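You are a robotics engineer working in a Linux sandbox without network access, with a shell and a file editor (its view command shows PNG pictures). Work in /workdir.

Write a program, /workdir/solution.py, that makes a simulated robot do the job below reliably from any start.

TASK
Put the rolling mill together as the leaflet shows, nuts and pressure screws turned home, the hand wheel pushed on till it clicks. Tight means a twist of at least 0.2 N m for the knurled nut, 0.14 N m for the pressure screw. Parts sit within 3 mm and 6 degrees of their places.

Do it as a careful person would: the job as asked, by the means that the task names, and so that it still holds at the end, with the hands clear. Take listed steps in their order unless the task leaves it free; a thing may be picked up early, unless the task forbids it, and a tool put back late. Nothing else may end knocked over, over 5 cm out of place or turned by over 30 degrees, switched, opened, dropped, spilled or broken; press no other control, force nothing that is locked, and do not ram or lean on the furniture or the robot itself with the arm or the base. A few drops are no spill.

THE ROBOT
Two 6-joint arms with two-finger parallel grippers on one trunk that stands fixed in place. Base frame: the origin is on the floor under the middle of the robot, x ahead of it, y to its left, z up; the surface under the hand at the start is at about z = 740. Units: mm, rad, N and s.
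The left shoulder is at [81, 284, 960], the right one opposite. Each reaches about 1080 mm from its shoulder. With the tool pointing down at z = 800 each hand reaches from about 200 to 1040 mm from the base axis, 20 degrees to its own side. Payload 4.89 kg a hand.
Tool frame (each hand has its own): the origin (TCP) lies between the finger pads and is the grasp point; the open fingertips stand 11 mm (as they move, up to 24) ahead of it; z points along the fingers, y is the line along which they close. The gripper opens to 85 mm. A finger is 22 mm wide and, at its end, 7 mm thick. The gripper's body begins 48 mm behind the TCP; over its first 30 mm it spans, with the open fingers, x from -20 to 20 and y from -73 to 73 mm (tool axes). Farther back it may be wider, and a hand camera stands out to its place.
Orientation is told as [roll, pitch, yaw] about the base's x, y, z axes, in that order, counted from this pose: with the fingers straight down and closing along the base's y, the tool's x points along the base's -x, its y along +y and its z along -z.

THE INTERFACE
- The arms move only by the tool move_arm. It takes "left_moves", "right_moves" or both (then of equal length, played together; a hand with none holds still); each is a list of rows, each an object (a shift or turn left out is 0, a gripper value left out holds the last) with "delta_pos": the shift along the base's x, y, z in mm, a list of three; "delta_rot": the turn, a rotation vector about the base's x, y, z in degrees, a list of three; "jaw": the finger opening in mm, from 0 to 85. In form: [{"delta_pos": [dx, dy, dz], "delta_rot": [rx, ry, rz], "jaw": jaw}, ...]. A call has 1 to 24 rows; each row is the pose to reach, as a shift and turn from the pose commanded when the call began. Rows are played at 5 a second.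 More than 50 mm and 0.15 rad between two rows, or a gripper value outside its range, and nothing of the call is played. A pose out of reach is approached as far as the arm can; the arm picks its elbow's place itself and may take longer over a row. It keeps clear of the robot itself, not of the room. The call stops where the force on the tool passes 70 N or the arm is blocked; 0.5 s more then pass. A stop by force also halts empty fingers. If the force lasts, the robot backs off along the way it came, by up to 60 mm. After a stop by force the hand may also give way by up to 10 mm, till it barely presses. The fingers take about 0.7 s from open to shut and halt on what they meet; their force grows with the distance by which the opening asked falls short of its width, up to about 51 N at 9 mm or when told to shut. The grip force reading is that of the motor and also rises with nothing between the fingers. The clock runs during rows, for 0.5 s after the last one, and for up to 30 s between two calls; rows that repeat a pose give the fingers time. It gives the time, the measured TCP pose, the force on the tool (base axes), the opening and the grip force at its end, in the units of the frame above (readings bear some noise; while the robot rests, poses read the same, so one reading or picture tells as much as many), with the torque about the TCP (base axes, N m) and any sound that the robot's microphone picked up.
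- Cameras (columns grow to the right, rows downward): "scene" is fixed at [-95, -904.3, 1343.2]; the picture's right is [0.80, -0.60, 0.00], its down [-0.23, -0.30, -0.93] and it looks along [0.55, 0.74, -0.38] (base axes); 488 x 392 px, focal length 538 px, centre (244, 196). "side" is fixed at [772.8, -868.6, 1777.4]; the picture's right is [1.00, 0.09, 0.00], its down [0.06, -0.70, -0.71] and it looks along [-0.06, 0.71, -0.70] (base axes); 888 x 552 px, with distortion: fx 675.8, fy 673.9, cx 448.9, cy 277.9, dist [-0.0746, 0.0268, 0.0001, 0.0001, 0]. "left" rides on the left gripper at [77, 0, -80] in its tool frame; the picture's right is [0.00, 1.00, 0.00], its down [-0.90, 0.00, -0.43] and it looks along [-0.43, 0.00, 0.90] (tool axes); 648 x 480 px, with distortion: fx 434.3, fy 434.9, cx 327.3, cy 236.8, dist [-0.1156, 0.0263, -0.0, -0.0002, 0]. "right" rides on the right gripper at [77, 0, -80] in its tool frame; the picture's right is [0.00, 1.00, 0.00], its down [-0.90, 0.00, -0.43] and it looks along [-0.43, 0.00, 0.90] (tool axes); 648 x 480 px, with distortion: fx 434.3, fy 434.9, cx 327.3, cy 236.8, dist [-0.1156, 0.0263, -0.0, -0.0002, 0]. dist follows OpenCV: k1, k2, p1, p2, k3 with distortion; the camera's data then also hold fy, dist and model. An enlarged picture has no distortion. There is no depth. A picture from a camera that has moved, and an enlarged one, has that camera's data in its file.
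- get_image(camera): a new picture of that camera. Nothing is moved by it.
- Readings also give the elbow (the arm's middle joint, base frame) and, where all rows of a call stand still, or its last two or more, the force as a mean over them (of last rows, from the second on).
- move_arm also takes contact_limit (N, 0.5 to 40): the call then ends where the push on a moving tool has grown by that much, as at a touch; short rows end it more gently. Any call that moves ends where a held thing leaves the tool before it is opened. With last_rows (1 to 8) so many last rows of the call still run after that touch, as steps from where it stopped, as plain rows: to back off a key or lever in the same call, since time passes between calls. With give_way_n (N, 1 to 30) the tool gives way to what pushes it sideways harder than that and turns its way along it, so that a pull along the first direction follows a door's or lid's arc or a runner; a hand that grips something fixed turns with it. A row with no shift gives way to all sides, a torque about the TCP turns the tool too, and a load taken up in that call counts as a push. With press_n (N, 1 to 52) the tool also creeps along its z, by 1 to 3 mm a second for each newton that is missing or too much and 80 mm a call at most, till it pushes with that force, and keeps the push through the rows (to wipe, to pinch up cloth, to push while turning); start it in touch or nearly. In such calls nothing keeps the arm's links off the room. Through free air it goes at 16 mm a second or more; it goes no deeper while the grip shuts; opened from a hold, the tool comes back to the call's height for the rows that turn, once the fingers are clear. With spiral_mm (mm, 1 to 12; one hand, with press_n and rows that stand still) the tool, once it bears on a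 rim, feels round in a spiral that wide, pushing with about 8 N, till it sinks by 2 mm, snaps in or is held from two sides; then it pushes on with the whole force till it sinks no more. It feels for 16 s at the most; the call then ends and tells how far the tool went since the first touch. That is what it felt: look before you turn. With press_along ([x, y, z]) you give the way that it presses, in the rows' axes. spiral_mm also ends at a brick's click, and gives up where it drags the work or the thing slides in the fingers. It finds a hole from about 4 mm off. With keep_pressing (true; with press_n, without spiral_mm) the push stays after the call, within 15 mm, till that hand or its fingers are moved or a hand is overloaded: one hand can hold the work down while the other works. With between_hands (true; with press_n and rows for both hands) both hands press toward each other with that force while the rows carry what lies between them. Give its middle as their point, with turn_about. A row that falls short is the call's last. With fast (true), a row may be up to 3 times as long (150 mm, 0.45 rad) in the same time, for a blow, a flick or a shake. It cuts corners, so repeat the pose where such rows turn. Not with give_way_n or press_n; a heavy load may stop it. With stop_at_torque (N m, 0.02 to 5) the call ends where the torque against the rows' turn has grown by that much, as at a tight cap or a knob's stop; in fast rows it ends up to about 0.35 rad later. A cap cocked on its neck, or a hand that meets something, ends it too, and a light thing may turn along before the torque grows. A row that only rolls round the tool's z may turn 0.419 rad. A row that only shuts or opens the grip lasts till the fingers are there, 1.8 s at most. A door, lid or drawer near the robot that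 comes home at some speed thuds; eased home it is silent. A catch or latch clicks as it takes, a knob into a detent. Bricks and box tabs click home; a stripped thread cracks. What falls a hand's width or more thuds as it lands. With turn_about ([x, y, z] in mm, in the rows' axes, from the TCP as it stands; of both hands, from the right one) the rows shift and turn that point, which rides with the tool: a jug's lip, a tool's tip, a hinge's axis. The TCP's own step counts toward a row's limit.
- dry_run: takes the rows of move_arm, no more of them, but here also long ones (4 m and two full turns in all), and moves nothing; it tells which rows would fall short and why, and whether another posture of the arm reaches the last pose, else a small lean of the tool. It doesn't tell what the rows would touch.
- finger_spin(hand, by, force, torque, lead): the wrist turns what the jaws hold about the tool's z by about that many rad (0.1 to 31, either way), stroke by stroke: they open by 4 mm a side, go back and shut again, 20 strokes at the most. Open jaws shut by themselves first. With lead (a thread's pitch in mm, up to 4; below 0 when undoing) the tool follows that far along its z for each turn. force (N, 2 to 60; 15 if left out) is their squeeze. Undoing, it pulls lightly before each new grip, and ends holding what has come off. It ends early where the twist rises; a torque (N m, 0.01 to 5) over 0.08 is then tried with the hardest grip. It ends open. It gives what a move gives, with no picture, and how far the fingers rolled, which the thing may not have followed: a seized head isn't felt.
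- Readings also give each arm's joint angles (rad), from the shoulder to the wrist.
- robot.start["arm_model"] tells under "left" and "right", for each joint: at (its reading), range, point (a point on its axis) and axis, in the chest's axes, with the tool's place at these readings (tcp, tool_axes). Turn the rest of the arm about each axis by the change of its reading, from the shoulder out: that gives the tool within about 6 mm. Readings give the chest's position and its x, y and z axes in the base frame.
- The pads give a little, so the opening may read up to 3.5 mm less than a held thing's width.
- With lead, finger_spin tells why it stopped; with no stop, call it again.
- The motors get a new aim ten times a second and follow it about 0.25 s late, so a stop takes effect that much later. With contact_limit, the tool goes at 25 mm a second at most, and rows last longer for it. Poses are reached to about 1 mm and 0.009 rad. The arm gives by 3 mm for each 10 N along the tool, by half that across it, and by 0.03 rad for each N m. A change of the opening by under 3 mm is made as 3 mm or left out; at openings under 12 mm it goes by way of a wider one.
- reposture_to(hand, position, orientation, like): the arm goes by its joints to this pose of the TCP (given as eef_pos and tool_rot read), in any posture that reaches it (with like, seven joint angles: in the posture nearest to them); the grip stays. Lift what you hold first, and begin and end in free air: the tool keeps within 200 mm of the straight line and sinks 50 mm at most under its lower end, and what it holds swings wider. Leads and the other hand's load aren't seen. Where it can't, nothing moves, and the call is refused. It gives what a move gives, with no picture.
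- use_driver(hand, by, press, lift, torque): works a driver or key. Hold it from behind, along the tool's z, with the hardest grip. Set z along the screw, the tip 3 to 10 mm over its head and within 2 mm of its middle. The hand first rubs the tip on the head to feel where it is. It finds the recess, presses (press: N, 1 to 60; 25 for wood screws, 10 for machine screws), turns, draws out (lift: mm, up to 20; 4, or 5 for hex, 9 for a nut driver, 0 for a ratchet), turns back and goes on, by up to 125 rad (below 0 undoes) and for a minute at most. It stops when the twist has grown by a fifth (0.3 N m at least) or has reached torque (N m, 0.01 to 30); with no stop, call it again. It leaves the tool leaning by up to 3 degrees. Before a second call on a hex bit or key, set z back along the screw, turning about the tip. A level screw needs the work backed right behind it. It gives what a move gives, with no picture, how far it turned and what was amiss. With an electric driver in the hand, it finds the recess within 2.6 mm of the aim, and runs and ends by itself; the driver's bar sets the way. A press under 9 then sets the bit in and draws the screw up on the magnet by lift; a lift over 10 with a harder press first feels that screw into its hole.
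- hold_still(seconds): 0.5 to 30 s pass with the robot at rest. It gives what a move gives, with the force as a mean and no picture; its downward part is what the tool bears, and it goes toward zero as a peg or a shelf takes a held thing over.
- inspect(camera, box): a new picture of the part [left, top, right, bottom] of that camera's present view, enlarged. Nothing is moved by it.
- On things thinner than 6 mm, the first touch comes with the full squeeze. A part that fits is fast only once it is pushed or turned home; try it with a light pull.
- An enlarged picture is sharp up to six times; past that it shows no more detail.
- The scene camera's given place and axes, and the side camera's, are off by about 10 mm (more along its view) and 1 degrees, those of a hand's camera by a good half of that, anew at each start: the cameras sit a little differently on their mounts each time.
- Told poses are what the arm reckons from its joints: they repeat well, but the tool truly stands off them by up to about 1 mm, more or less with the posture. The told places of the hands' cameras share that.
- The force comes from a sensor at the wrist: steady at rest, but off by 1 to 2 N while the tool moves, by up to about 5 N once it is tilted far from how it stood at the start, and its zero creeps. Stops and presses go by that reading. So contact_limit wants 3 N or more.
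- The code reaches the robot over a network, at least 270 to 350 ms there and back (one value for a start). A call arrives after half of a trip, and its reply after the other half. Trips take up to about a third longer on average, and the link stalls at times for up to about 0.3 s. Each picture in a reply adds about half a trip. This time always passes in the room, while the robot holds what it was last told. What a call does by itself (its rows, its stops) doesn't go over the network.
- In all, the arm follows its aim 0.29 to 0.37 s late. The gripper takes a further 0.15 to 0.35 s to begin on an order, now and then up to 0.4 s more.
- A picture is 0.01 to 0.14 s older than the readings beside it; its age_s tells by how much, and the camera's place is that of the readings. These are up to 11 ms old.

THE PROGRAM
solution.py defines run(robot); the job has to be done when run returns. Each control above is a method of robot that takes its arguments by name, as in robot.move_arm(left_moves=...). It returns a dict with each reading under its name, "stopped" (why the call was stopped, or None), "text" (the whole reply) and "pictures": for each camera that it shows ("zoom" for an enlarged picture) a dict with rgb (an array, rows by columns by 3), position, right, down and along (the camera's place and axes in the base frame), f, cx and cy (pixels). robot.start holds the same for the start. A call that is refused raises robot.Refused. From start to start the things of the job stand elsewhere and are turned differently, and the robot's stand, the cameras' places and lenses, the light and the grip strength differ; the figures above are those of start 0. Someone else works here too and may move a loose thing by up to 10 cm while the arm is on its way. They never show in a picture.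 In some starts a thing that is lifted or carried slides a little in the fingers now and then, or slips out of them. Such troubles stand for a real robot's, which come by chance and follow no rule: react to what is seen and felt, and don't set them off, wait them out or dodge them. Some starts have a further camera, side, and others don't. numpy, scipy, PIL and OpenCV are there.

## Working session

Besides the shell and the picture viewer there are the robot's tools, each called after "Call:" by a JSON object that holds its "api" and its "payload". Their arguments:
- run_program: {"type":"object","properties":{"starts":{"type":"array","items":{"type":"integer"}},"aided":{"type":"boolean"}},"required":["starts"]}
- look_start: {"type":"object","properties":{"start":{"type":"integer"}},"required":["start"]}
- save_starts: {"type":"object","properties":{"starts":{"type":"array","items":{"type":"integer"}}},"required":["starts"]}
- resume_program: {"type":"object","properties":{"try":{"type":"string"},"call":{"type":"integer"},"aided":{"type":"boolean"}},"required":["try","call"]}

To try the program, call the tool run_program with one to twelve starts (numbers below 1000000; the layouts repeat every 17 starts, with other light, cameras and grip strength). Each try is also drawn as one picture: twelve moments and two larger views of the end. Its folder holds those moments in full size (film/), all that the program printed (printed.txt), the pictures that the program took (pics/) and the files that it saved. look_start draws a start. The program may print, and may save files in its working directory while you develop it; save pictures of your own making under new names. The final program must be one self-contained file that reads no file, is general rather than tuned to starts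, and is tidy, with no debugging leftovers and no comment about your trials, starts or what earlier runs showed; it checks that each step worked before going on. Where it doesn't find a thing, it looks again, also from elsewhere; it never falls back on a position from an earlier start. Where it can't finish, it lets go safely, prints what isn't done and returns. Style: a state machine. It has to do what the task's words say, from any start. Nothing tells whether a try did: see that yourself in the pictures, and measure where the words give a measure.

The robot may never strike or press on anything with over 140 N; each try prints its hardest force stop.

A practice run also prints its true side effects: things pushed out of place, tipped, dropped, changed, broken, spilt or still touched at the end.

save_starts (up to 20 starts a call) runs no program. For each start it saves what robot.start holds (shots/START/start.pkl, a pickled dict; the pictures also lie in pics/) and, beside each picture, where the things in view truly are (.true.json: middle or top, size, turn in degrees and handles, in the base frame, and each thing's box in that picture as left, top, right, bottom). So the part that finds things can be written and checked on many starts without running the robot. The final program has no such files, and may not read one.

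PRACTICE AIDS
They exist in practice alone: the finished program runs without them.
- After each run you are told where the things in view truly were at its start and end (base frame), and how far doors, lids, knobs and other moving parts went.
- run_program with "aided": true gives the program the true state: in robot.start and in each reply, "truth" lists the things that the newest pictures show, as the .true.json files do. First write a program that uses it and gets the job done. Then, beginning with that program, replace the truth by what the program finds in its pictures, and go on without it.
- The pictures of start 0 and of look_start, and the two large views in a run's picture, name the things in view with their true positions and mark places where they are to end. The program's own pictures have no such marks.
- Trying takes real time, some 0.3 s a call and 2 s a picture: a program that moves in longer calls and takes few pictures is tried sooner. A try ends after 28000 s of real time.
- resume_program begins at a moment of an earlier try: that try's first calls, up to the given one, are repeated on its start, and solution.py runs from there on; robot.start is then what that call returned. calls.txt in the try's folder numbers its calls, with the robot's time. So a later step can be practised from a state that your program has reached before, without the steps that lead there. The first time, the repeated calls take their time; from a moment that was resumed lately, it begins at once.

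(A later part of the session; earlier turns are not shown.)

```bash
cd /workdir && cat src/a_geometry.py src/b_parts.py
```

```text
import contextlib
import copy
import functools
import itertools
from collections import namedtuple
from dataclasses import dataclass, field

import cv2
import numpy as np
from scipy.optimize import least_squares
from scipy.spatial import ConvexHull
from scipy.spatial.transform import Rotation

# ---------------------------------------------------------------- geometry

X, Y, Z = np.eye(3)
FAR = 30.0


def pose(x=0.0, y=0.0, z=0.0, roll=0.0, pitch=0.0, yaw=0.0):
    """4x4 transform from a position in mm and angles in degrees."""
    result = np.eye(4)
    result[:3, :3] = Rotation.from_euler("xyz", [roll, pitch, yaw], degrees=True).as_matrix()
    result[:3, 3] = x, y, z
    return result


def twist(step):
    """4x4 transform from a shift in mm and a rotation vector in degrees."""
    result = np.eye(4)
    result[:3, :3] = cv2.Rodrigues(np.radians(np.array(step[3:], float)))[0]
    result[:3, 3] = step[:3]
    return result


def inverse(transform):
    return np.linalg.inv(transform)


def apply(transform, points):
    return np.asarray(points, float) @ transform[:3, :3].T + transform[:3, 3]


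def shifted(transform, shift):
    result = transform.copy()
    result[:3, 3] += shift
    return result


def raised(transform, height):
    return shifted(transform, (0, 0, height))


def difference(start, end):
    """Shift and rotation vector (degrees), in base axes, that lead from one pose to another."""
    turn = Rotation.from_matrix(end[:3, :3] @ start[:3, :3].T).as_rotvec(degrees=True)
    return np.concatenate([end[:3, 3] - start[:3, 3], turn])


def moved(transform, step):
    """The pose after a shift and a turn about its own origin, both in base axes."""
    result = shifted(transform, step[:3])
    result[:3, :3] = twist(step)[:3, :3] @ transform[:3, :3]
    return result


def unit(vectors):
    return vectors / np.maximum(np.linalg.norm(vectors, axis=-1, keepdims=True), 1e-9)


def heading(transform):
    return float(np.degrees(np.arctan2(transform[1, 0], transform[0, 0])))


def angle_between(first, second):
    return float(np.degrees(np.arccos(np.clip(np.dot(first, second), -1, 1))))


class Prism:
    """A convex, counter-clockwise outline drawn out along a coordinate axis."""

    def __init__(self, outline, low, high, axis=2):
        outline = np.asarray(outline, float)
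        count = len(outline)
        bottom, top = (np.roll(np.c_[outline, np.full(count, level)], axis + 1, 1) for level in (low, high))
        up = np.tile(np.eye(3)[axis], (count, 1))
        sides = unit(np.cross(np.roll(bottom, -1, 0) - bottom, up))
        self.normals = np.vstack([sides, up[0], -up[0]])
        self.offsets = np.r_[(sides * bottom).sum(1), high, -low]
        self.corners = np.vstack([bottom, top])
        self.edges = np.stack([np.vstack([bottom, top, bottom]),
                               np.vstack([np.roll(bottom, -1, 0), np.roll(top, -1, 0), top]),
                               np.vstack([sides, sides, sides]),
                               np.vstack([-up, up, np.roll(sides, 1, 0)])], 1)


    def placed(self, transform):
        result = copy.copy(self)
        result.normals = self.normals @ transform[:3, :3].T
        result.offsets = self.offsets + result.normals @ transform[:3, 3]
        result.corners = apply(transform, self.corners)
        result.edges = self.edges @ transform[:3, :3].T
        result.edges[:, :2] += transform[:3, 3]
        return result


def box(x0, x1, y0, y1, z0, z1):
    x0, x1 = sorted((x0, x1))
    y0, y1 = sorted((y0, y1))
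    return Prism([(x0, y0), (x1, y0), (x1, y1), (x0, y1)], z0, z1)


def circle(radius, centre=(0, 0), count=32):
    angles = np.arange(count) * 2 * np.pi / count
    return np.c_[np.cos(angles), np.sin(angles)] * radius + centre


def cylinder(radius, low, high, centre=(0, 0), axis=2, count=32):
    return Prism(circle(radius, centre, count), low, high, axis)


def bar(start, end, radius, half_width):
    """A link with round ends between two pivots in the y-z plane."""
    ends = np.vstack([circle(radius, start, 8), circle(radius, end, 8)])
    return Prism(ends[ConvexHull(ends).vertices], -half_width, half_width, 0)


def mark(outline, level, facing=1, axis=2):
    """Edges of a closed line that lies on a flat face, such as the mouth of a hole."""
    starts = np.roll(np.c_[outline, np.full(len(outline), level)], axis + 1, 1)
    normals = np.tile(facing * np.eye(3)[axis], (len(outline), 1))
    return np.stack([starts, np.roll(starts, -1, 0), normals, normals], 1)


class Shape:
    """A rigid thing: a union of prisms, with points sampled along its edges.

    `plain` prisms hide what lies behind them but have no edges worth matching.
    """

    def __init__(self, prisms, marks=(), plain=(), spacing=2.0):
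        self.prisms = prisms
        solids = list(prisms) + list(plain)
        self.normals = np.vstack([solid.normals for solid in solids])
        self.offsets = np.concatenate([solid.offsets for solid in solids])
        self.first = np.cumsum([0] + [len(solid.offsets) for solid in solids[:-1]])
        self.hulls = [solid.corners for solid in solids]
        self.corners = np.vstack(self.hulls)
        self.low, self.high = self.corners.min(0), self.corners.max(0)
        self.centre = (self.low + self.high) / 2
        self.radius = np.linalg.norm(self.corners - self.centre, axis=1).max()
        self.edges = edges = np.vstack([solid.edges for solid in prisms] + list(marks))
        lengths = np.linalg.norm(edges[:, 1] - edges[:, 0], axis=1)
        counts = np.maximum(1, (lengths / spacing).astype(int))
        index = np.repeat(np.arange(len(edges)), counts)
        share = np.concatenate([(np.arange(count) + 0.5) / count for count in counts])
        start, end, one, other = edges[index].transpose(1, 0, 2)
        points = start + share[:, None] * (end - start)
        keep = np.ones(len(points), bool)
        for probe in (one + other, one - 0.5 * other, other - 0.5 * one):
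            keep &= self.distance(points + 0.1 * probe) > 0
        self.index, self.share = index[keep], share[keep]
        self.points, self.tangents = points[keep], unit(end - start)[keep]
        self.one, self.other = one[keep], other[keep]
        bend = (self.one * self.other).sum(1)
        self.smooth = (bend > 0.85) & (bend < 0.99999)
        probes = np.vstack([self.corners, self.points])
        self.probes = probes[np.unique(np.round(probes / 3), axis=0, return_index=True)[1]]

    def core(self):
        """Some points spread through the inside."""
        points = np.random.default_rng(0).uniform(self.low, self.high, (2000, 3))
        return points[self.distance(points) < -0.5][:120]

    def distance(self, points):
        """Signed distance to the surface; a lower bound outside."""
        return np.maximum.reduceat(points @ self.normals.T - self.offsets, self.first, 1).min(1)

    def nearest(self, points, radii=0.0):
        """The least distance to any of the points, or to balls round them; FAR at most."""
        radii = np.broadcast_to(radii, len(points))
        rough = np.maximum(self.low - points, points - self.high).max(1)
        near = rough - radii < FAR
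        if not near.any():
            return FAR
        return min(FAR, (np.maximum(self.distance(points[near]), rough[near]) - radii[near]).min())

    def gap(self, place, other, other_place):
        """The distance between this shape and another one, each at its place; FAR at most."""
        into = inverse(other_place) @ place
        if np.linalg.norm(apply(into, self.centre) - other.centre) > self.radius + other.radius + FAR:
            return FAR
        return min(other.nearest(apply(into, self.probes)), self.nearest(apply(inverse(into), other.corners)))

    def hides(self, points, eye):
        """Which of the points cannot be seen from the eye."""
        rays = points - eye
        share = np.clip(rays @ (self.centre - eye) / (rays ** 2).sum(1), 0, 1)
        hidden = np.linalg.norm(eye + share[:, None] * rays - self.centre, axis=1) < self.radius
        outside = points[hidden] @ self.normals.T - self.offsets
        slope = (eye @ self.normals.T - self.offsets) - outside
        slope[np.abs(slope) < 1e-9] = 1e-9
        crossing = -outside / slope
        enter = np.maximum.reduceat(np.where(slope < 0, crossing, 0.0), self.first, 1)
        leave = np.minimum.reduceat(np.where(slope > 0, crossing, 1.0), self.first, 1)
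        hidden[hidden] = (np.maximum(enter, 0) < np.minimum(leave, 1)).any(1)
        return hidden

    def visible(self, eye):
        """Indices of the edge points that show from the eye."""
        sight = unit(eye - self.points)
        one, other = (self.one * sight).sum(1), (self.other * sight).sum(1)
        facing = np.where(self.smooth, one * other < 0, np.maximum(one, other) > 0.1)
        index = np.flatnonzero(facing)
        lifted = self.points[index] + 0.15 * (self.one[index] + self.other[index])
        return index[~self.hides(lifted, eye)]


# ---------------------------------------------------------------- the gripper


def fingertip(opening):
    """How far the fingertips stand ahead of the TCP."""
    return np.sqrt(57.15 ** 2 - (opening / 2 - 5.5) ** 2) - 32.5


def pad_shape():
    """The pad of the finger on +y, with its inner face at y = 0 and its tip at z = 0."""
    arc = [(5 * np.cos(angle) - 5, 5 * np.sin(angle) + 6) for angle in np.linspace(0, np.pi / 2, 7)]
    outline = [(-37.5, -11)] + [(z, -x) for z, x in arc[::-1]] + arc + [(-37.5, 11)]
    return Shape([Prism(outline, 0, 6.55, 1)], [np.array([[(11, 1.55, -37.5), (11, 1.55, -5), X, X]])],
                 [box(-7.5, 7.5, 6.55, 12.5, -47.5, -7)], 0.7)


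@functools.cache
def hand_shape(opening, camera=True):
    """The gripper in the tool's frame."""
    inner, tip = opening / 2, fingertip(opening)
    swing = np.radians(29) - np.arcsin((inner - 5.5) / 57.15)
    solids = [box(-15, 15, -24, 24, -70, -50), box(-15, 15, -42, 42, -100, -66), cylinder(39, -150, -94, count=12),
              box(-53, -28, -18, 18, -118, -80)]
    if camera:
        solids += [box(60, 99, -15, 15, -118, -80), box(35, 62, -7, 7, -128, -98)]
    for side in (1, -1):
        knuckle = (side * (30.6 + 32 * np.cos(swing)), 32 * np.sin(swing) - 83.5)
        pivot, heel = (side * (inner + 7.7), tip - 44.5), (side * (inner + 25.7), tip - 51)
        solids += [bar((side * 13.2, -77.5), pivot, 6, 19.5), bar((side * 30.6, -83.5), knuckle, 8, 13.6),
                   bar(knuckle, heel, 6, 13.6), bar(pivot, heel, 6, 9),
                   box(-7.5, 7.5, side * (inner + 6), side * (inner + 13), tip - 45, tip - 7),
                   box(-11, 11, side * inner, side * (inner + 7), tip - 37.5, tip)]
    return Shape(solids, spacing=3)


PAD = pad_shape()

# ---------------------------------------------------------------- the parts

GREEN, BLUE, RED, GOLD, GLARE, DARK, GREY = range(7)


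@dataclass(eq=False)
class Grip:
    """A pose of the tool in a part's frame. Only a `firm` grip will do to fit the part."""
    tool: np.ndarray
    width: float
    cost: float
    firm: bool


def pinches(point, across, width, toward, tilts, depths=(4,), cost=0.0, firm=True):
    """Grips that close along `across`, with the fingertips `depths` beyond a point and tilted about that line."""
    grips = []
    for tilt, depth, flip in itertools.product(tilts, depths, (1, -1)):
        tool = np.eye(4)
        tool[:3, 1], tool[:3, 2] = flip * across, twist(np.r_[0, 0, 0, tilt * across])[:3, :3] @ toward
        tool[:3, 0] = np.cross(tool[:3, 1], tool[:3, 2])
        tool[:3, 3] = point + tool[:3, 2] * (depth - fingertip(width))
        grips.append(Grip(tool, width, cost + min(abs(tilt), 60) / 10 + 0.4 * (depths[0] - depth), firm))
    return grips


def turns(axis, step):
    return [twist(np.r_[0, 0, 0, angle * axis]) for angle in range(0, 360, step)]


@dataclass(eq=False)
class Kind:
    """What a sort of thing looks like, how it can lie and be held, and which turns leave it the same.

    downs: the directions in its own frame that can point down when it lies on the table.
    spin: the axis about which it looks the same at any angle.
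    stand: its pose over the table when it stands in its holder.
    contents: for a holder, the parts that come in it, and where.
    pushes: poses of the fingertips just short of where they can push it into its seat.
    """
    name: str
    shape: Shape
    colours: tuple
    downs: list = field(default_factory=lambda: [-Z])
    twins: list = field(default_factory=lambda: turns(Z, 180))
    spin: np.ndarray = None
    grips: list = ()
    stand: np.ndarray = None
    contents: list = ()
    pushes: list = ()

    def __post_init__(self):
        self.grips = sorted(self.grips, key=lambda grip: grip.cost)
        top = np.array([0, 0, self.shape.high[2] + 3])
        self.pushes = self.pushes or pinches(top, Y, 13, -Z, (0,), (0,)) + pinches(top + 3 * Z, Y, 13, -Z, (20, -20), (0,))
        self.rests = []
        for down in self.downs:
            rest = np.eye(4)
            rest[:3, :3] = Rotation.align_vectors([-Z], [down])[0].as_matrix()
            middle = apply(rest, self.shape.centre)
            self.rests.append(shifted(rest, (-middle[0], -middle[1], -apply(rest, self.shape.corners)[:, 2].min())))


SLIGHT = (0, 5, -5, 10, -10, 15, -15, 20, -20, 30, -30, 40, -40)
AROUND = range(-165, 181, 15)
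FLIPS = [pose(), pose(yaw=180), pose(roll=180), pose(pitch=180)]


def flips(height):
    return [pose(z=height / 2) @ flip @ pose(z=-height / 2) for flip in FLIPS]


def frame_shape():
    solids = [box(-79, 79, -75.8, 107.7, 0, 12.6), box(-29, 29, 68.4, 72.4, 12.6, 23.5),
              box(-29, 29, 99.3, 103.3, 12.6, 23.5)]
    bolts = []
    for a in (1, -1):
        solids += [box(-18.25, 18.25, a * 41.35, a * 62.65, 12.6, 41.7), box(a * 29, a * 33, 68.4, 103.3, 12.6, 23.5),
                   box(a * 52.7, a * 70.9, -16.9, 16.9, 12.6, 55.3), box(a * 57.5, a * 66.5, -10.7, 10.7, 55.3, 71.6)]
        for b in (1, -1):
            stud = (a * 35, b * 52)
            solids += [box(a * 18.25, a * 46.65, b * 41.35, b * 62.65, 12.6, 136.7),
                       cylinder(4, 136.7, 160.3, stud, count=12), cylinder(3, 160.3, 161.3, stud, count=12)]
            bolts.append(cylinder(9, 12.6, 20.2, (a * 67, b * 62), count=8))
    return Shape(solids, plain=bolts)


def bearing(name, height, groove_above, groove_below, pinch_height):
    xs = -9.45 * np.cos(np.linspace(0, np.pi, 9))
    groove = np.sqrt(np.maximum(9.45 ** 2 - xs ** 2, 0))
    top, bottom = height - groove_above * groove, groove_below * groove
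    solids = [Prism([(bottom[i], xs[i]), (top[i], xs[i]), (top[i + 1], xs[i + 1]), (bottom[i + 1], xs[i + 1])],
                    -15, 15, 1) for i in range(8)]
    for a in (1, -1):
        solids += [box(a * 9.45, a * 17.5, -11.55, 11.55, 0, height),
                   box(a * 9.45, a * 22.5, 11.55, 15, 0, height), box(a * 9.45, a * 22.5, -15, -11.55, 0, height)]
    middle = np.array([0, 0, height / 2])
    grips = pinches(pinch_height * Z, Y, 30, -Z, SLIGHT, (5, 3))
    grips += pinches(middle, Y, 30, -Z, AROUND, (6, 2), 3, False)
    for side in (1, -1):
        grips += pinches(middle + 9 * side * Y, X, 45, -side * Y, range(-75, 76, 15), (8, 3), 5, False)
    same_ends = groove_above == groove_below
    return Kind(name, Shape(solids, spacing=1.2), (GOLD, GLARE), [-Z, Y, X] + [Z] * (not same_ends),
                flips(height) if same_ends else turns(Z, 180), grips=grips)


def roller(name, shaft_end, tip_end):
    sections = [(20, -36, 36), (9, shaft_end, 77), (21.3, 77, 91)] + [(6, tip_end, shaft_end)] * (tip_end < shaft_end)
    shape = Shape([cylinder(*section, axis=1) for section in sections], spacing=1.5)
    grips = pinches(4 * Y, X, 40, -Z, (0, 8, -8, 16, -16, 24, -24), (8,))
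    return Kind(name, shape, (GREY, GLARE, DARK), twins=turns(Y, 10), spin=Y, grips=grips, stand=pose(z=27))


def plate():
    holes = [mark(circle(radius, (x, 0), 16), level, facing) for x, radius in ((-35, 4.75), (0, 5.5), (35, 4.75))
             for level, facing in ((12, 1), (0, -1))]
    grips = pinches(7 * Z, Y, 24, -Z, SLIGHT, (4.5, 3, 1, -1))
    grips += pinches(6 * Z, Z, 12, -Y, (0, 20, -20), (6,), 4, False)
    return Kind("bridge plate", Shape([box(-48, 48, -12, 12, 0, 12)], holes, spacing=1.2), (BLUE,), [-Z, Y],
                flips(12), grips=grips)


def nut():
    shape = Shape([cylinder(12.4, 4.5, 14), cylinder(11.7, 14, 14.8), cylinder(8.1, 0, 4.5)],
                  [mark(circle(4.35), 14.8), mark(circle(4.35), 0, -1)], spacing=1)
    grips = pinches(9 * Z, Y, 24.8, -Z, (0,), (5.5,))
    grips += pinches(9 * Z, Y, 24.8, -Z, [*SLIGHT[3:], *AROUND], (5, 2.5, 0), 12, False)
    return Kind("knurled nut", shape, (GOLD, GLARE), [-Z, Z, X], turns(Z, 15), Z, grips)


def screw():
    lobes = [cylinder(5.5, 41.4, 51.2, centre, count=12) for centre in circle(12.3, count=10)]
    shape = Shape([cylinder(5, 0, 41.4, count=16), cylinder(13, 41.4, 51.2, count=10), *lobes], spacing=1.2)
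    grips = pinches(46.5 * Z, Y, 34, -Z, (0,), (7,))
    grips += pinches(46.5 * Z, Y, 34, -Z, AROUND, (5, 2), 12, False)
    return Kind("pressure screw", shape, (DARK, GREY), [Z, (1, 0, -0.31)], turns(Z, 36), grips=grips, stand=pose())


def feed_table():
    shape = Shape([box(-24, 24, -25.3, 25.3, 22.5, 25.3), box(-24, 24, 25.3, 28, 22.5, 32.3),
                   box(-24, 24, -28, -25.3, 22.5, 32.3), box(-12, 12, -17, 17, 0, 22.5)], spacing=1.2)
    grips = [grip for x in (0, 9, -9, 15, -15) for grip in pinches((x, 0, 27), Y, 56, -Z, SLIGHT, (9,), abs(x) / 9)]
    grips += pinches(25 * Z, Y, 56, -Z, AROUND, (6,), 4, False) + pinches(24 * Z, X, 48, -Z, AROUND, (8,), 5, False)
    return Kind("feed table", shape, (GREY, GLARE), [-Z, Z, (0, 1, -0.49), (1, 0, -0.53)], grips=grips)


def guard():
    shape = Shape([box(-27.8, 27.8, 9.9, 12.4, 0, 118), box(-25.3, 25.3, -12.4, 9.9, 115.5, 118),
                   box(-27.8, -25.3, -12.4, 9.9, 0, 118), box(25.3, 27.8, -12.4, 9.9, 0, 118)], spacing=1.5)
    grips = pinches((0, 2, 102), X, 55.6, -Z, (*SLIGHT, 50, -50, 60, -60), (8,))
    grips += pinches((0, 0, 102), Y, 24.8, -Z, AROUND, (8,), 6, False)
    grips += pinches((0, 0, 75), X, 55.6, -Z, AROUND, (6,), 4, False)
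    return Kind("gear guard", shape, (GOLD, GLARE), [-Z, Y, -Y, X, -X, Z], [pose()], grips=grips)


def wheel():
    outer, bevel, inner = (circle(radius, count=36) for radius in (47, 45, 39))
    solids = [cylinder(13, -5, 14, axis=1)]
    for i, j in zip(range(-1, 35), range(36)):
        solids += [Prism([inner[i], bevel[i], bevel[j], inner[j]], -7, 7, 1),
                   Prism([bevel[i], outer[i], outer[j], bevel[j]], -5, 5, 1)]
    bore = [mark(circle(6.25), 14, 1, 1), mark(circle(6.25), -5, -1, 1)]
    grips = pinches(43 * Z, Y, 14, -Z, (0,), (14, 6))
    pushes = [Grip(pose(y=-15, roll=-90 - tilt) @ pose(0, 6, 5 - fingertip(13), yaw=yaw), 13, 0, False)
              for tilt in (45, 35, 55) for yaw in (-90, 90)]
    return Kind("hand wheel", Shape(solids, bore, spacing=1.5), (RED,), [-Y, Y], turns(Y, 10), Y, grips, pose(z=52.2),
                pushes=pushes)


FRAME = Kind("frame", frame_shape(), (BLUE,), twins=[pose()])
SADDLE = bearing("saddle bearing", 20, True, False, 10)
DOUBLE = bearing("double bearing", 40.5, True, True, 28)
ARCH = bearing("arch bearing", 32, False, True, 26)
LONG_ROLLER = roller("long roller", -82, -99)
SHORT_ROLLER = roller("short roller", -70, -70)
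PLATE, NUT, SCREW, FEED_TABLE, GUARD, WHEEL = plate(), nut(), screw(), feed_table(), guard(), wheel()
PARTS = [SADDLE, DOUBLE, ARCH, LONG_ROLLER, SHORT_ROLLER, PLATE, NUT, SCREW, FEED_TABLE, GUARD, WHEEL]

RIBS = [box(x + a * 19, x + a * 23, -30, 30, 7, 12) for x in (43, -43) for a in (1, -1)]
HOLDERS = [
    Kind("roller cradle", Shape([box(-74.5, 74.5, -49.7, 49.7, 0, 7), *RIBS]), (GOLD, GREY, GLARE, DARK), twins=[pose()],
         contents=[(LONG_ROLLER, pose(-43, 0, 27)), (SHORT_ROLLER, pose(43, 0, 27))]),
    Kind("wheel stand", Shape([box(-45, 45, -30, 30, 0, 5), box(-40, 40, 8, 18, 5, 29), box(-40, 40, -18, -8, 5, 29)]),
         (GOLD, RED), twins=[pose()], contents=[(WHEEL, pose(z=52.2))]),
    Kind("screw block", Shape([box(-18, 18, -55, 55, 0, 20)]), (GOLD, DARK, GREY),
         contents=[(SCREW, pose(y=36)), (SCREW, pose(y=-36))]),
]

# What stands round the bench, in the frame's coordinates: table top, two walls, window sill and leaflet.
GREEN_TOP = Shape([box(x, x + 106, y, y + 112, -1, 0) for x in range(-228, 408, 106) for y in range(-596, 524, 112)],
                  spacing=500)
TABLE = Shape([box(-250, 445, -1500, 550, -60, 0)], spacing=100)
LEAFLET = Shape([Prism([(0, 230), (0, 445), (268, 445), (268, 378)], -285, 150, 1)], spacing=100)
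ROOM = Shape([box(-1200, 600, 548, 700, -60, 1200), box(443, 600, -1500, 700, -60, 1200),
              box(-1200, -360, 490, 560, 250, 305), *LEAFLET.prisms], spacing=100)
# The robot's own stand, in the base frame.
STAND = Shape([box(-200, 180, -600, 600, 0, 800)], spacing=100)

# ---------------------------------------------------------------- the leaflet

Thread = namedtuple("Thread", "lead length torque")


@dataclass(eq=False)
class Step:
    """One part and its seat in the frame's coordinates.

    way: the direction in which it goes in; entry: how far before the seat it can first touch the mill;
    rim: how far before the seat it has to find its guide; slack: how far it may slide home by itself.
    """
    kind: Kind
    seat: np.ndarray
    entry: float
    rim: float
    slack: float = 0.0
    thread: Thread = None
    way: np.ndarray = field(default_factory=lambda: -Z)

    @property
    def clicks(self):
        return self.kind is WHEEL

    @property
    def guided(self):
        """So near to its seat the part has surely found its guide."""
        if self.thread:
            return (self.thread.length + self.rim) / 2
        return self.rim / 2 if self.clicks else self.slack + 3

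    def leaving(self, tool):
        """The pose to which the open hand draws back from the seat."""
        return raised(tool, self.entry + 10) if self.way[2] else tool @ pose(z=-50)


def leaflet():
    sides = (52, -52)
    return [
        *(Step(SADDLE, pose(0, y, 42), 120, 95, 14) for y in sides),
        Step(LONG_ROLLER, pose(z=62), 120, 20),
        *(Step(DOUBLE, pose(0, y, 62), 100, 75, 2) for y in sides),
        Step(SHORT_ROLLER, pose(z=102.6), 80, 20),
        *(Step(ARCH, pose(0, y, 102.8), 59, 35, 3) for y in sides),
        *(Step(PLATE, pose(0, y, 137), 25, 25) for y in sides),
        *(Step(NUT, pose(x, y, 149), 13, 13, thread=Thread(1.25, 9.4, 0.3)) for x in (35, -35) for y in sides),
        *(Step(SCREW, pose(0, y, 134.5), 30, 15, thread=Thread(1.25, 7.7, 0.21)) for y in sides),
        *(Step(FEED_TABLE, pose(x, 0, 56), 110, 16) for x in (62, -62)),
        Step(GUARD, pose(0, 85.8, 14), 175, 10),
        Step(WHEEL, pose(0, -96, 62), 18, 18, way=Y),
    ]
```

```bash
cd /workdir && cat src/c_vision.py src/d_arm.py src/e_bench.py
```

```text
# ---------------------------------------------------------------- vision

EDGE_CONTRAST = 2.5
DIRECTIONS = 12


class Picture:
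    """A picture with its lens, the pose of the tool that took it and the camera's mount on that tool."""

    def __init__(self, data, tool, mount, blockers=()):
        self.rgb = np.ascontiguousarray(data["rgb"], np.uint8)
        self.focal = np.array([data["f"], data.get("fy", data["f"])], np.float32)
        self.centre = np.array([data["cx"], data["cy"]], np.float32) - 0.5
        self.lens = np.array(data.get("dist", (0, 0)), np.float32)[:2]
        self.tool, self.mount = tool, mount
        self.blockers = list(blockers)

    @property
    def camera(self):
        return self.tool @ self.mount

    def slopes(self):
        """Gradients of the three colours, along the columns and along the rows."""
        tones = cv2.GaussianBlur(np.sqrt(self.rgb.astype(np.float32) + 12) * 20, (0, 0), 0.9)
        return [cv2.Sobel(tones, -1, dx, 1 - dx, scale=0.125) for dx in (1, 0)]

    def edge_maps(self):
        """For each of several directions, how clear an edge with that normal lies near each pixel."""
        gx, gy = self.slopes
        xx, xy, yy = ((a * b).mean(2) for a, b in ((gx, gx), (gx, gy), (gy, gy)))
        maps = []
        for angle in np.arange(DIRECTIONS) * np.pi / DIRECTIONS:
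            c, s = float(np.cos(angle)), float(np.sin(angle))
            across = c * c * xx + 2 * c * s * xy + s * s * yy
            clarity = np.maximum(across - 3 * (xx + yy - across), 0) / (across + (2 * EDGE_CONTRAST) ** 2)
            maps.append(cv2.GaussianBlur(cv2.dilate(clarity, np.ones((3, 3))), (0, 0), 1.0))
        return np.array(maps)

    def paints(self):
        """The colour class of each pixel, judged against the green of the bench top."""
        tones = np.log(cv2.GaussianBlur(self.rgb.astype(np.float32), (0, 0), 1.2) + 6)
        tints = np.dstack([tones[..., 0] - tones[..., 1], tones[..., 2] - tones[..., 1], tones[..., 1]])
        green = np.array([-0.17, -0.13, 4.7])
        for width in (0.13, 0.08):
            near = np.hypot(*(tints[::4, ::4, :2] - green[:2]).transpose(2, 0, 1)) < width
            if near.sum() > 200:
                green = np.median(tints[::4, ::4][near], 0)
        red, blue, light = (tints - green).transpose(2, 0, 1)
        return np.select([(np.hypot(red, blue) < 0.095) & (light > -0.9) & (light < 0.45), blue - 0.5 * red > 0.19,
                          (red > 0.7) & (blue > -0.4), blue < -0.11, light > 0.3, light < -0.45],
                         [GREEN, BLUE, RED, GOLD, GLARE, DARK], GREY)

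    def bent(self, x, y, z):
        """Columns and rows of points whose coordinates in the camera's frame are given."""
        depth = np.maximum(z, 1.0)
        x, y = x / depth, y / depth
        square = np.minimum(x * x + y * y, 2.0)
        gain = 1 + square * (self.lens[0] + self.lens[1] * square)
        return x * gain * self.focal[0] + self.centre[0], y * gain * self.focal[1] + self.centre[1]

    def pixels(self, points):
        return np.stack(self.bent(*points.T), 1)

    def project(self, points):
        return self.pixels(apply(inverse(self.camera), np.atleast_2d(points)))

    def rays(self, pixels):
        """Directions, in base axes, in which the pixels look."""
        bent = flat = (np.atleast_2d(pixels) - self.centre) / self.focal
        for _ in range(8):
            square = (flat ** 2).sum(1, keepdims=True)
            flat = bent / (1 + self.lens[0] * square + self.lens[1] * square ** 2)
        return unit(np.c_[flat, np.ones(len(flat))] @ self.camera[:3, :3].T)

    def on_level(self, pixels, level):
        """The points at a given height that the pixels show."""
        eye, rays = self.camera[:3, 3], self.rays(pixels)
        return eye + rays * (level - eye[2]) / np.minimum(rays[:, 2:], -0.05)

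    def contains(self, pixels, margin=3):
        return ((pixels > margin) & (pixels < np.array(self.rgb.shape[1::-1]) - 1 - margin)).all(1)

    def silhouette(self, shape, place, margin=0):
        """The pixels that a shape covers, grown by a margin."""
        mask = np.zeros(self.rgb.shape[:2], np.uint8)
        seen = inverse(self.camera) @ place
        for corners in shape.hulls:
            points = apply(seen, corners)
            points = points[points[:, 2] > 10]
            if len(points) > 2:
                hull = cv2.convexHull(np.round(np.clip(self.pixels(points), -3000, 3000) * 4).astype(np.int32))
                cv2.fillConvexPoly(mask, hull, 1, shift=2)
        return grown(mask, margin)

    def facing_edges(self, shape, seen):
        """Edge points that a shape, posed in the camera's frame, shows: their indices and normals in the picture."""
        index = shape.visible(inverse(seen)[:3, 3])
        points = apply(seen, shape.points[index])
        along = self.pixels(points + 0.5 * shape.tangents[index] @ seen[:3, :3].T) - self.pixels(points)
        keep = (points[:, 2] > 20) & (np.linalg.norm(along, axis=1) * points[:, 2] > 0.1 * self.focal[0])
        return index[keep], unit(along[keep])[:, ::-1] * (1, -1)

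    def shows(self, points, blockers=()):
        """Which of the points, given in the camera's frame, lie in the picture and are not hidden."""
        keep = self.contains(self.pixels(points)) & (np.abs(points[:, :2]).max(1, initial=0) < 1.1 * points[:, 2])
        for other, place in [*self.blockers, *blockers]:
            into = inverse(place) @ self.camera
            keep[keep] = ~other.hides(apply(into, points[keep]), into[:3, 3])
        return keep

    def outline(self, shape, seen, blockers=()):
        """The edge points of a shape that show in the picture: indices, pixels and normals."""
        index, normals = self.facing_edges(shape, seen)
        points = apply(seen, shape.points[index])
        keep = self.shows(points, blockers)
        return index[keep], self.pixels(points[keep]), normals[keep]

    def edge_offsets(self, pixels, normals, reach):
        """For each pixel, how far along its normal the likeliest edge lies, and how clear it is (0 to 1)."""
        steps = np.arange(-np.ceil(reach) - 1, np.ceil(reach) + 2)
        grid = (pixels[:, None] + steps[None, :, None] * normals[:, None]).astype(np.float32)
        gx, gy = (cv2.remap(slope, grid[..., 0], grid[..., 1], cv2.INTER_LINEAR) for slope in self.slopes)
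        nx, ny = normals[:, 0, None, None], normals[:, 1, None, None]
        across = np.sqrt(((gx * nx + gy * ny) ** 2).mean(2))
        along = np.sqrt(((gy * nx - gx * ny) ** 2).mean(2))
        before, here, after = across[:, :-2], across[:, 1:-1], across[:, 2:]
        peak = (here >= before) & (here > after) & (here > 1.8 * along[:, 1:-1])
        offsets = steps[1:-1] + 0.5 * (after - before) / np.maximum(2 * here - before - after, 1e-6) * peak
        clarity = peak * here ** 2 / (here ** 2 + EDGE_CONTRAST ** 2)
        best = np.argmax(clarity * here ** 0.25 * np.exp(-1.5 * (offsets / reach) ** 2), 1)
        rows = np.arange(len(best))
        return offsets[rows, best], clarity[rows, best]


def grown(mask, margin):
    kernel = cv2.getStructuringElement(cv2.MORPH_ELLIPSE, (2 * abs(margin) + 1,) * 2)
    return (cv2.dilate if margin > 0 else cv2.erode)(mask.astype(np.uint8), kernel) > 0


def fit_edges(sights, places, spread, reaches):
    """Adjust parameters till the edges of shapes lie on the edges in pictures.

    sights: (picture, shape, blockers) triples; places(x): each shape's pose in its camera's frame;
    spread: prior deviation of each parameter; reaches: search range in mm for each round.
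    Returns the parameters, the share of each sight's edges that was found, and the covariance.
    """
    spread = np.asarray(spread, float)
    x = np.zeros(len(spread))
    normal, support = np.eye(len(x)), []
    for reach in reaches:
        seen = places(x)
        nudged = [places(x + 0.01 * row) for row in np.eye(len(x))]
        rows, gaps, weights, widths, support = [], [], [], [], []
        for k, (picture, shape, blockers) in enumerate(sights):
            index, pixels, normals = picture.outline(shape, seen[k], blockers)
            if len(index) < 8:
                support.append(0.0)
                continue
            points = shape.points[index]
            scale = picture.focal[0] / np.median(apply(seen[k], points)[:, 2])
            width = max(reach * scale, 1.5)
            offsets, clarity = picture.edge_offsets(pixels, normals, width)
            slopes = [((picture.pixels(apply(place[k], points)) - pixels) * normals).sum(1) for place in nudged]
            rows.append(np.array(slopes).T * 100 * spread)
            gaps.append(offsets)
            weights.append(clarity / (1.0 + 0.5 * width) ** 2)
            widths.append(np.full(len(index), width))
            support.append(float(np.mean(clarity * (np.abs(offsets) < max(0.5 * scale, 1.2)))))
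        if not rows:
            break
        rows, gaps, weights, widths = np.vstack(rows), *map(np.concatenate, (gaps, weights, widths))
        step = np.zeros(len(x))
        for tolerance in (1.0, 0.6, 0.4, 0.3):
            robust = weights / (1 + ((gaps - rows @ step) / (tolerance * widths)) ** 2) ** 2
            normal = rows.T @ (rows * robust[:, None]) + np.eye(len(x))
            step = np.linalg.solve(normal, rows.T @ (robust * gaps) - x / spread)
        x = x + step * spread
    return x, support, np.linalg.inv(normal) * np.outer(spread, spread)


# ---------------------------------------------------------------- the arms

TOLD_MOUNT = pose(77, 0, -80, roll=-25.5, yaw=90)
# How far the tool may rest from its aim, in mm and degrees.
PLAY = np.array([0.8, 0.8, 0.8, 0.4, 0.4, 0.4])


class Trouble(Exception):
    """A step did not go as it should."""


def rigid(position, x_axis, y_axis, z_axis):
    left, _, right = np.linalg.svd(np.c_[x_axis, y_axis, z_axis])
    result = np.eye(4)
    result[:3, :3], result[:3, 3] = left @ right, position
    return result


def camera_pose(data):
    return rigid(data["position"], data["right"], data["down"], data["along"])


def cross(a, b):
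    return np.array([a[1] * b[2] - a[2] * b[1], a[2] * b[0] - a[0] * b[2], a[0] * b[1] - a[1] * b[0]])


class Arm:
    """Kinematics of one arm, in the posture with the elbow up."""

    UPPER, FORE, ASIDE, WRIST, TOOL = 425.0, 392.0, 134.0, 100.0, 242.0
    STRETCH = 812.0

    def __init__(self, side, start):
        model = start["arm_model"][side]
        self.side, self.sign = side, 1 if side == "left" else -1
        self.base = np.add(start["chest position"], model["point"][0])
        self.limits = np.delete(np.array(model["range"], float), 2, 0) + (0.06, -0.06)
        self.limits[4] = 0.5, np.pi - 0.5
        self.parking = pose(330, 400, 1150, pitch=180) if side == "left" else pose(290, -560, 1150, pitch=180, yaw=-30)

    def joints(self, tool):
        """The joint angles for a pose of the tool, or None where it is out of reach."""
        forward = tool[:3, 2]
        wrist = tool[:3, 3] - self.TOOL * forward - self.base
        radius = np.hypot(wrist[0], wrist[1])
        if radius < 1.3 * self.ASIDE:
            return None
        swing = np.arctan2(wrist[1], wrist[0]) + self.sign * np.arcsin(self.ASIDE / radius)
        out, left = np.array([np.cos(swing), np.sin(swing), 0]), np.array([-np.sin(swing), np.cos(swing), 0])
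        link = unit(cross(forward, left))
        far, high = (wrist - self.WRIST * link) @ out, wrist[2] - self.WRIST * link[2]
        span = np.hypot(far, high)
        if not 120 < span < self.STRETCH:
            return None
        elbow = np.arccos((span ** 2 - self.UPPER ** 2 - self.FORE ** 2) / (2 * self.UPPER * self.FORE))
        lift = np.arctan2(far, high) - np.arctan2(self.FORE * np.sin(elbow), self.UPPER + self.FORE * np.cos(elbow))
        angles = np.array([-self.sign * swing, lift, elbow, lift + elbow + np.arctan2(link[2], link @ out),
                           np.arccos(np.clip(-self.sign * forward @ left, -1, 1)),
                           -self.sign * np.arctan2(-tool[:3, 0] @ cross(forward, link), -tool[:3, 0] @ link)])
        return angles if ((angles > self.limits[:, 0]) & (angles < self.limits[:, 1])).all() else None

    def chain(self, angles):
        """The tool's pose for joint angles, and the links as rods (start, end, radius)."""
        swing, lift, elbow, nod, lean, roll = angles * (-self.sign, 1, 1, 1, 1, -self.sign)
        out, left = np.array([np.cos(swing), np.sin(swing), 0]), np.array([-np.sin(swing), np.cos(swing), 0])
        inward = -self.sign * left
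        middle = self.base + self.UPPER * (np.sin(lift) * out + np.cos(lift) * Z)
        end = middle + self.FORE * (np.sin(lift + elbow) * out + np.cos(lift + elbow) * Z)
        link = np.cos(nod - lift - elbow) * out + np.sin(nod - lift - elbow) * Z
        corner = end + self.ASIDE * inward
        wrist = corner + self.WRIST * link
        forward = np.cos(lean) * inward + np.sin(lean) * cross(left, link)
        x_axis = -np.cos(roll) * link - np.sin(roll) * cross(forward, link)
        tool = np.eye(4)
        tool[:3] = np.array([x_axis, cross(forward, x_axis), forward, wrist + self.TOOL * forward]).T
        return tool, [(self.base - 160 * Z, self.base, 75), (self.base + 138 * inward, middle + 138 * inward, 55),
                      (middle + 20 * inward, middle + 150 * inward, 56), (middle + 7 * inward, end + 7 * inward, 42),
                      (end - 16 * inward, corner, 42), (corner - 20 * link, wrist, 42),
                      (wrist - 20 * forward, wrist + 85 * forward, 42)]

    @functools.lru_cache(8)
    def bulk(self, angles):
        """Centres and radii of balls that fill the links; the last two enclose the gripper."""
        tool, rods = self.chain(np.array(angles))
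        shares = np.linspace(0, 1, 8)[:, None]
        centres = [start + shares * (end - start) for start, end, _ in rods] + [apply(tool, [-90 * Z, 0 * Z])]
        return np.vstack(centres), np.r_[np.repeat([radius for *_, radius in rods], len(shares)), 100.0, 100.0]


class Hand(Arm):
    """One arm with its gripper and camera. `aim` is the pose last commanded, `tool` the one last read.

    The tool's readings and the camera's told places differ by a steady `bias`; poses are kept in the camera's terms.
    """

    def __init__(self, robot, side):
        super().__init__(side, robot.start)
        self.robot = robot
        self.bias, self.looks = np.zeros(3), 0
        self.read(robot.start)
        self.aim = self.tool
        self.mount = TOLD_MOUNT

    def read(self, reply):
        def reading(name):
            return reply[f"{self.side}_{name}"]

        self.tool = pose(*(self.bias + reading("eef_pos")), *np.degrees(reading("tool_rot"))) @ pose(pitch=180)
        self.angles = np.delete(np.array(reading("joint angles"), float), 2)
        self.opening, self.squeeze = reading("grip_width"), reading("gripper_force")
        self.force = np.array(reading("ft_force"), float)
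        return reply

    def follow(self, poses, jaw=None, **options):
        """Move through the poses. Returns why the move was stopped, or None."""
        for first in range(0, len(poses), 24):
            steps = [difference(self.aim, target) for target in poses[first:first + 24]]
            rows = [{"delta_pos": step[:3].tolist(), "delta_rot": step[3:].tolist()} for step in steps]
            if jaw is not None:
                rows[0]["jaw"] = float(np.clip(jaw, 0, 85))
            self.reply = self.read(self.robot.move_arm(**{f"{self.side}_moves": rows}, **options))
            if self.reply["stopped"] or "press_n" in options:
                self.aim = self.tool
                return self.reply["stopped"]
            self.aim = moved(self.aim, steps[-1])
        error = difference(self.aim, self.tool)
        self.aim = moved(self.aim, error - 0.75 * np.clip(error, -PLAY, PLAY))
        return "the tool fell short of its aim" if np.linalg.norm(error[:3]) > 8 else None

    def glide(self, target, stride=25.0, **options):
        """Move in a straight line."""
        step = difference(self.aim, target)
        count = int(max(np.linalg.norm(step[:3]) / stride, np.linalg.norm(step[3:]) / 6)) + 1
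        return self.follow([moved(self.aim, step * (k + 1) / count) for k in range(count)], **options)

    def set_jaw(self, opening):
        self.follow([self.aim], jaw=opening)

    def picture(self, data):
        tool = camera_pose(data) @ inverse(TOLD_MOUNT)
        return Picture(data, tool, self.mount, [(hand_shape(round(max(self.opening, 0)), False), tool)])

    def look(self):
        picture = self.picture(self.robot.get_image(camera=self.side)["pictures"][self.side])
        self.looks += 1
        change = (picture.tool - self.tool)[:3, 3] / self.looks
        self.bias, self.tool, self.aim = self.bias + change, shifted(self.tool, change), shifted(self.aim, change)
        return picture


# ---------------------------------------------------------------- the bench and the ways across it


@dataclass(eq=False)
class Thing:
    kind: Kind
    place: np.ndarray
    loose: bool = True
    score: float = 1.0

    @property
    def centre(self):
        return apply(self.place, self.kind.shape.centre)

    def overlaps(self, other):
        inside = apply(inverse(other.place) @ self.place, self.kind.shape.core)
        return (other.kind.shape.distance(inside) < 0).mean() > 0.15


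Load = namedtuple("Load", "shape place")


class Bench:
    """What is known to stand on and round the bench, and how much room that leaves the arms."""

    TRAVEL_HEIGHT = 140.0

    def __init__(self, frame_place, hands):
        self.frame = Thing(FRAME, frame_place, loose=False)
        self.things = [self.frame]
        self.hands = hands
        self.random = np.random.default_rng(0)

    @property
    def level(self):
        return self.frame.place[2, 3]

    @contextlib.contextmanager
    def supposing(self, things):
        actual, self.things = self.things, things
        try:
            yield
        finally:
            self.things = actual

    def solids(self, but=()):
        return [(thing.kind.shape, thing.place) for thing in self.things if thing not in but]

    def room_round(self, shape, place, but=()):
        """The gap between a shape and everything but the table top."""
        others = [*self.solids(but), (ROOM, self.frame.place), (STAND, np.eye(4))]
        return min(shape.gap(place, *other) for other in others)

    def height(self, shape, place):
        return apply(place, shape.corners)[:, 2].min() - self.level

    def arm_room(self, hand, angles):
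        centres, radii = (part[:-2] for part in hand.bulk(tuple(angles)))
        room = min(shape.nearest(apply(inverse(place), centres), radii)
                   for shape, place in [*self.solids(), (ROOM, self.frame.place), (TABLE, self.frame.place)])
        return min(room, STAND.nearest(centres[24:], radii[24:]))

    def other(self, hand):
        return next(one for one in self.hands if one is not hand)

    def room_from_other_arm(self, hand, angles, parked=False):
        other = self.other(hand)
        centres, radii = hand.bulk(tuple(angles))
        others, other_radii = other.bulk(tuple(other.joints(other.parking) if parked else other.angles))
        return (np.linalg.norm(centres[:, None] - others, axis=2) - radii[:, None] - other_radii).min()

    def room(self, hand, angles, opening, load=None):
        """The least gap round a gripper and what it holds; round the arm's links a third of it will do."""
        tool = hand.chain(angles)[0]
        bodies = [(hand_shape(round(opening)), tool)] + ([(load.shape, tool @ load.place)] if load else [])
        return min(3 * self.arm_room(hand, angles), self.room_from_other_arm(hand, angles),
                   *(min(self.room_round(*body), self.height(*body)) for body in bodies))

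    def aloft(self, hand, tool, height, load):
        """Joint angles that lift the tool till it and its load are at a height, drawn in as far as that needs."""
        lowest = min(self.height(hand_shape(30), tool), self.height(load.shape, tool @ load.place) if load else np.inf)
        inward = unit((hand.base - tool[:3, 3]) * (1, 1, 0))
        for pull in range(0, 200, 10):
            angles = hand.joints(shifted(tool, max(height - lowest, 0) * Z + pull * inward))
            if angles is not None:
                return angles
        return None

    def route(self, hand, target, opening, load=None):
        """Poses that lead the tool to a target, clear of everything, or None."""
        start, end = hand.angles, hand.joints(target)
        if end is None:
            return None
        ends = [(tool[:3, 3], self.room(hand, angles, opening, load))
                for tool, angles in ((hand.tool, start), (target, end))]

        def clear(stops):
            for angles in self.sweep(hand, stops, 1.0)[:-1]:
                tool = hand.chain(angles)[0]
                need = min(18, *(0.7 * room - 1 + 0.1 * np.linalg.norm(tool[:3, 3] - point) for point, room in ends))
                if self.room(hand, angles, opening, load) < need:
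                    return False
            return True

        for stops in self.detours(hand, target, start, end, load):
            if all(angles is not None for angles in stops) and clear(stops):
                return [hand.chain(angles)[0] for angles in self.sweep(hand, stops, 1.0 if load else 1.25)]
        return None

    def detours(self, hand, target, start, end, load):
        """Lists of postures to pass through, the plainest first."""
        if np.linalg.norm(difference(hand.tool, target)[:2]) < 50:
            yield [start, end]
        for height in self.TRAVEL_HEIGHT + np.array([0, 50, 90, 140]):
            yield [start, self.aloft(hand, hand.tool, height, load), self.aloft(hand, target, height, load), end]
        for attempt in range(120):
            height = self.TRAVEL_HEIGHT + self.random.uniform(0, 150)
            up, down = self.aloft(hand, hand.tool, height, load), self.aloft(hand, target, height, load)
            if up is None or down is None:
                continue
            spread = np.array([0.3, 0.2, 0.2, 0.3, 0.3, 0.0]) * (0.5 + attempt / 60)
            turn = self.random.normal(size=6) * spread
            vias = [np.clip(up + (down - up) * share + turn, *hand.limits.T) for share in (0.3, 0.7)]
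            vias[0][5], vias[1][5] = up[5], down[5]
            if all(hand.chain(via)[0][2, 3] > self.level + self.TRAVEL_HEIGHT + 25 for via in vias):
                yield [start, up, *vias, down, end]

    @staticmethod
    def sweep(hand, stops, pace):
        """Postures along straight lines in joint space, so far apart that one row of a move reaches the next."""
        postures = []
        for start, end in zip(stops, stops[1:]):
            shares = np.linspace(0, 1, 9)
            tools = [hand.chain(start + share * (end - start))[0] for share in shares]
            steps = np.array([difference(*pair) for pair in zip(tools, tools[1:])])
            lengths = np.maximum(np.linalg.norm(steps[:, :3], axis=1) / 34, np.linalg.norm(steps[:, 3:], axis=1) / 5.8)
            lengths = np.r_[0, np.cumsum(lengths)] / pace
            if lengths[-1] > 0.01:
                marks = np.linspace(0, lengths[-1], int(lengths[-1]) + 2)[1:]
                postures += [start + share * (end - start) for share in np.interp(marks, lengths, shares)]
        return postures or [stops[-1]]

    def viewpoints(self, hand, point, distance, elevation, bearing_angle, but=()):
        """Poses of the tool from which its camera sees a point, those nearest to a wished direction first."""
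        blockers = [*self.solids(but), (LEAFLET, self.frame.place)]
        changes = sorted(itertools.product(range(-48, 49, 8), range(-180, 180, 15), (0, 0.25, -0.2)),
                         key=lambda change: abs(change[0]) + 0.5 * abs(change[1]) + 80 * abs(change[2]))
        for rise, swing, stretch in changes:
            if not 30 <= elevation + rise <= 90:
                continue
            camera = (pose(*point, yaw=bearing_angle + swing) @ pose(pitch=90 + elevation + rise)
                      @ pose(z=-distance * (1 + stretch), yaw=90))
            tool = camera @ inverse(TOLD_MOUNT)
            angles = hand.joints(tool)
            if angles is None or self.height(hand_shape(85), tool) < 45:
                continue
            if min(self.arm_room(hand, angles), self.room_round(hand_shape(85), tool), self.room_from_other_arm(hand, angles)) < 18:
                continue
            if not any(shape.hides(apply(inverse(place), [point]), apply(inverse(place), camera[:3, 3]))[0]
                       for shape, place in blockers):
                yield tool
```

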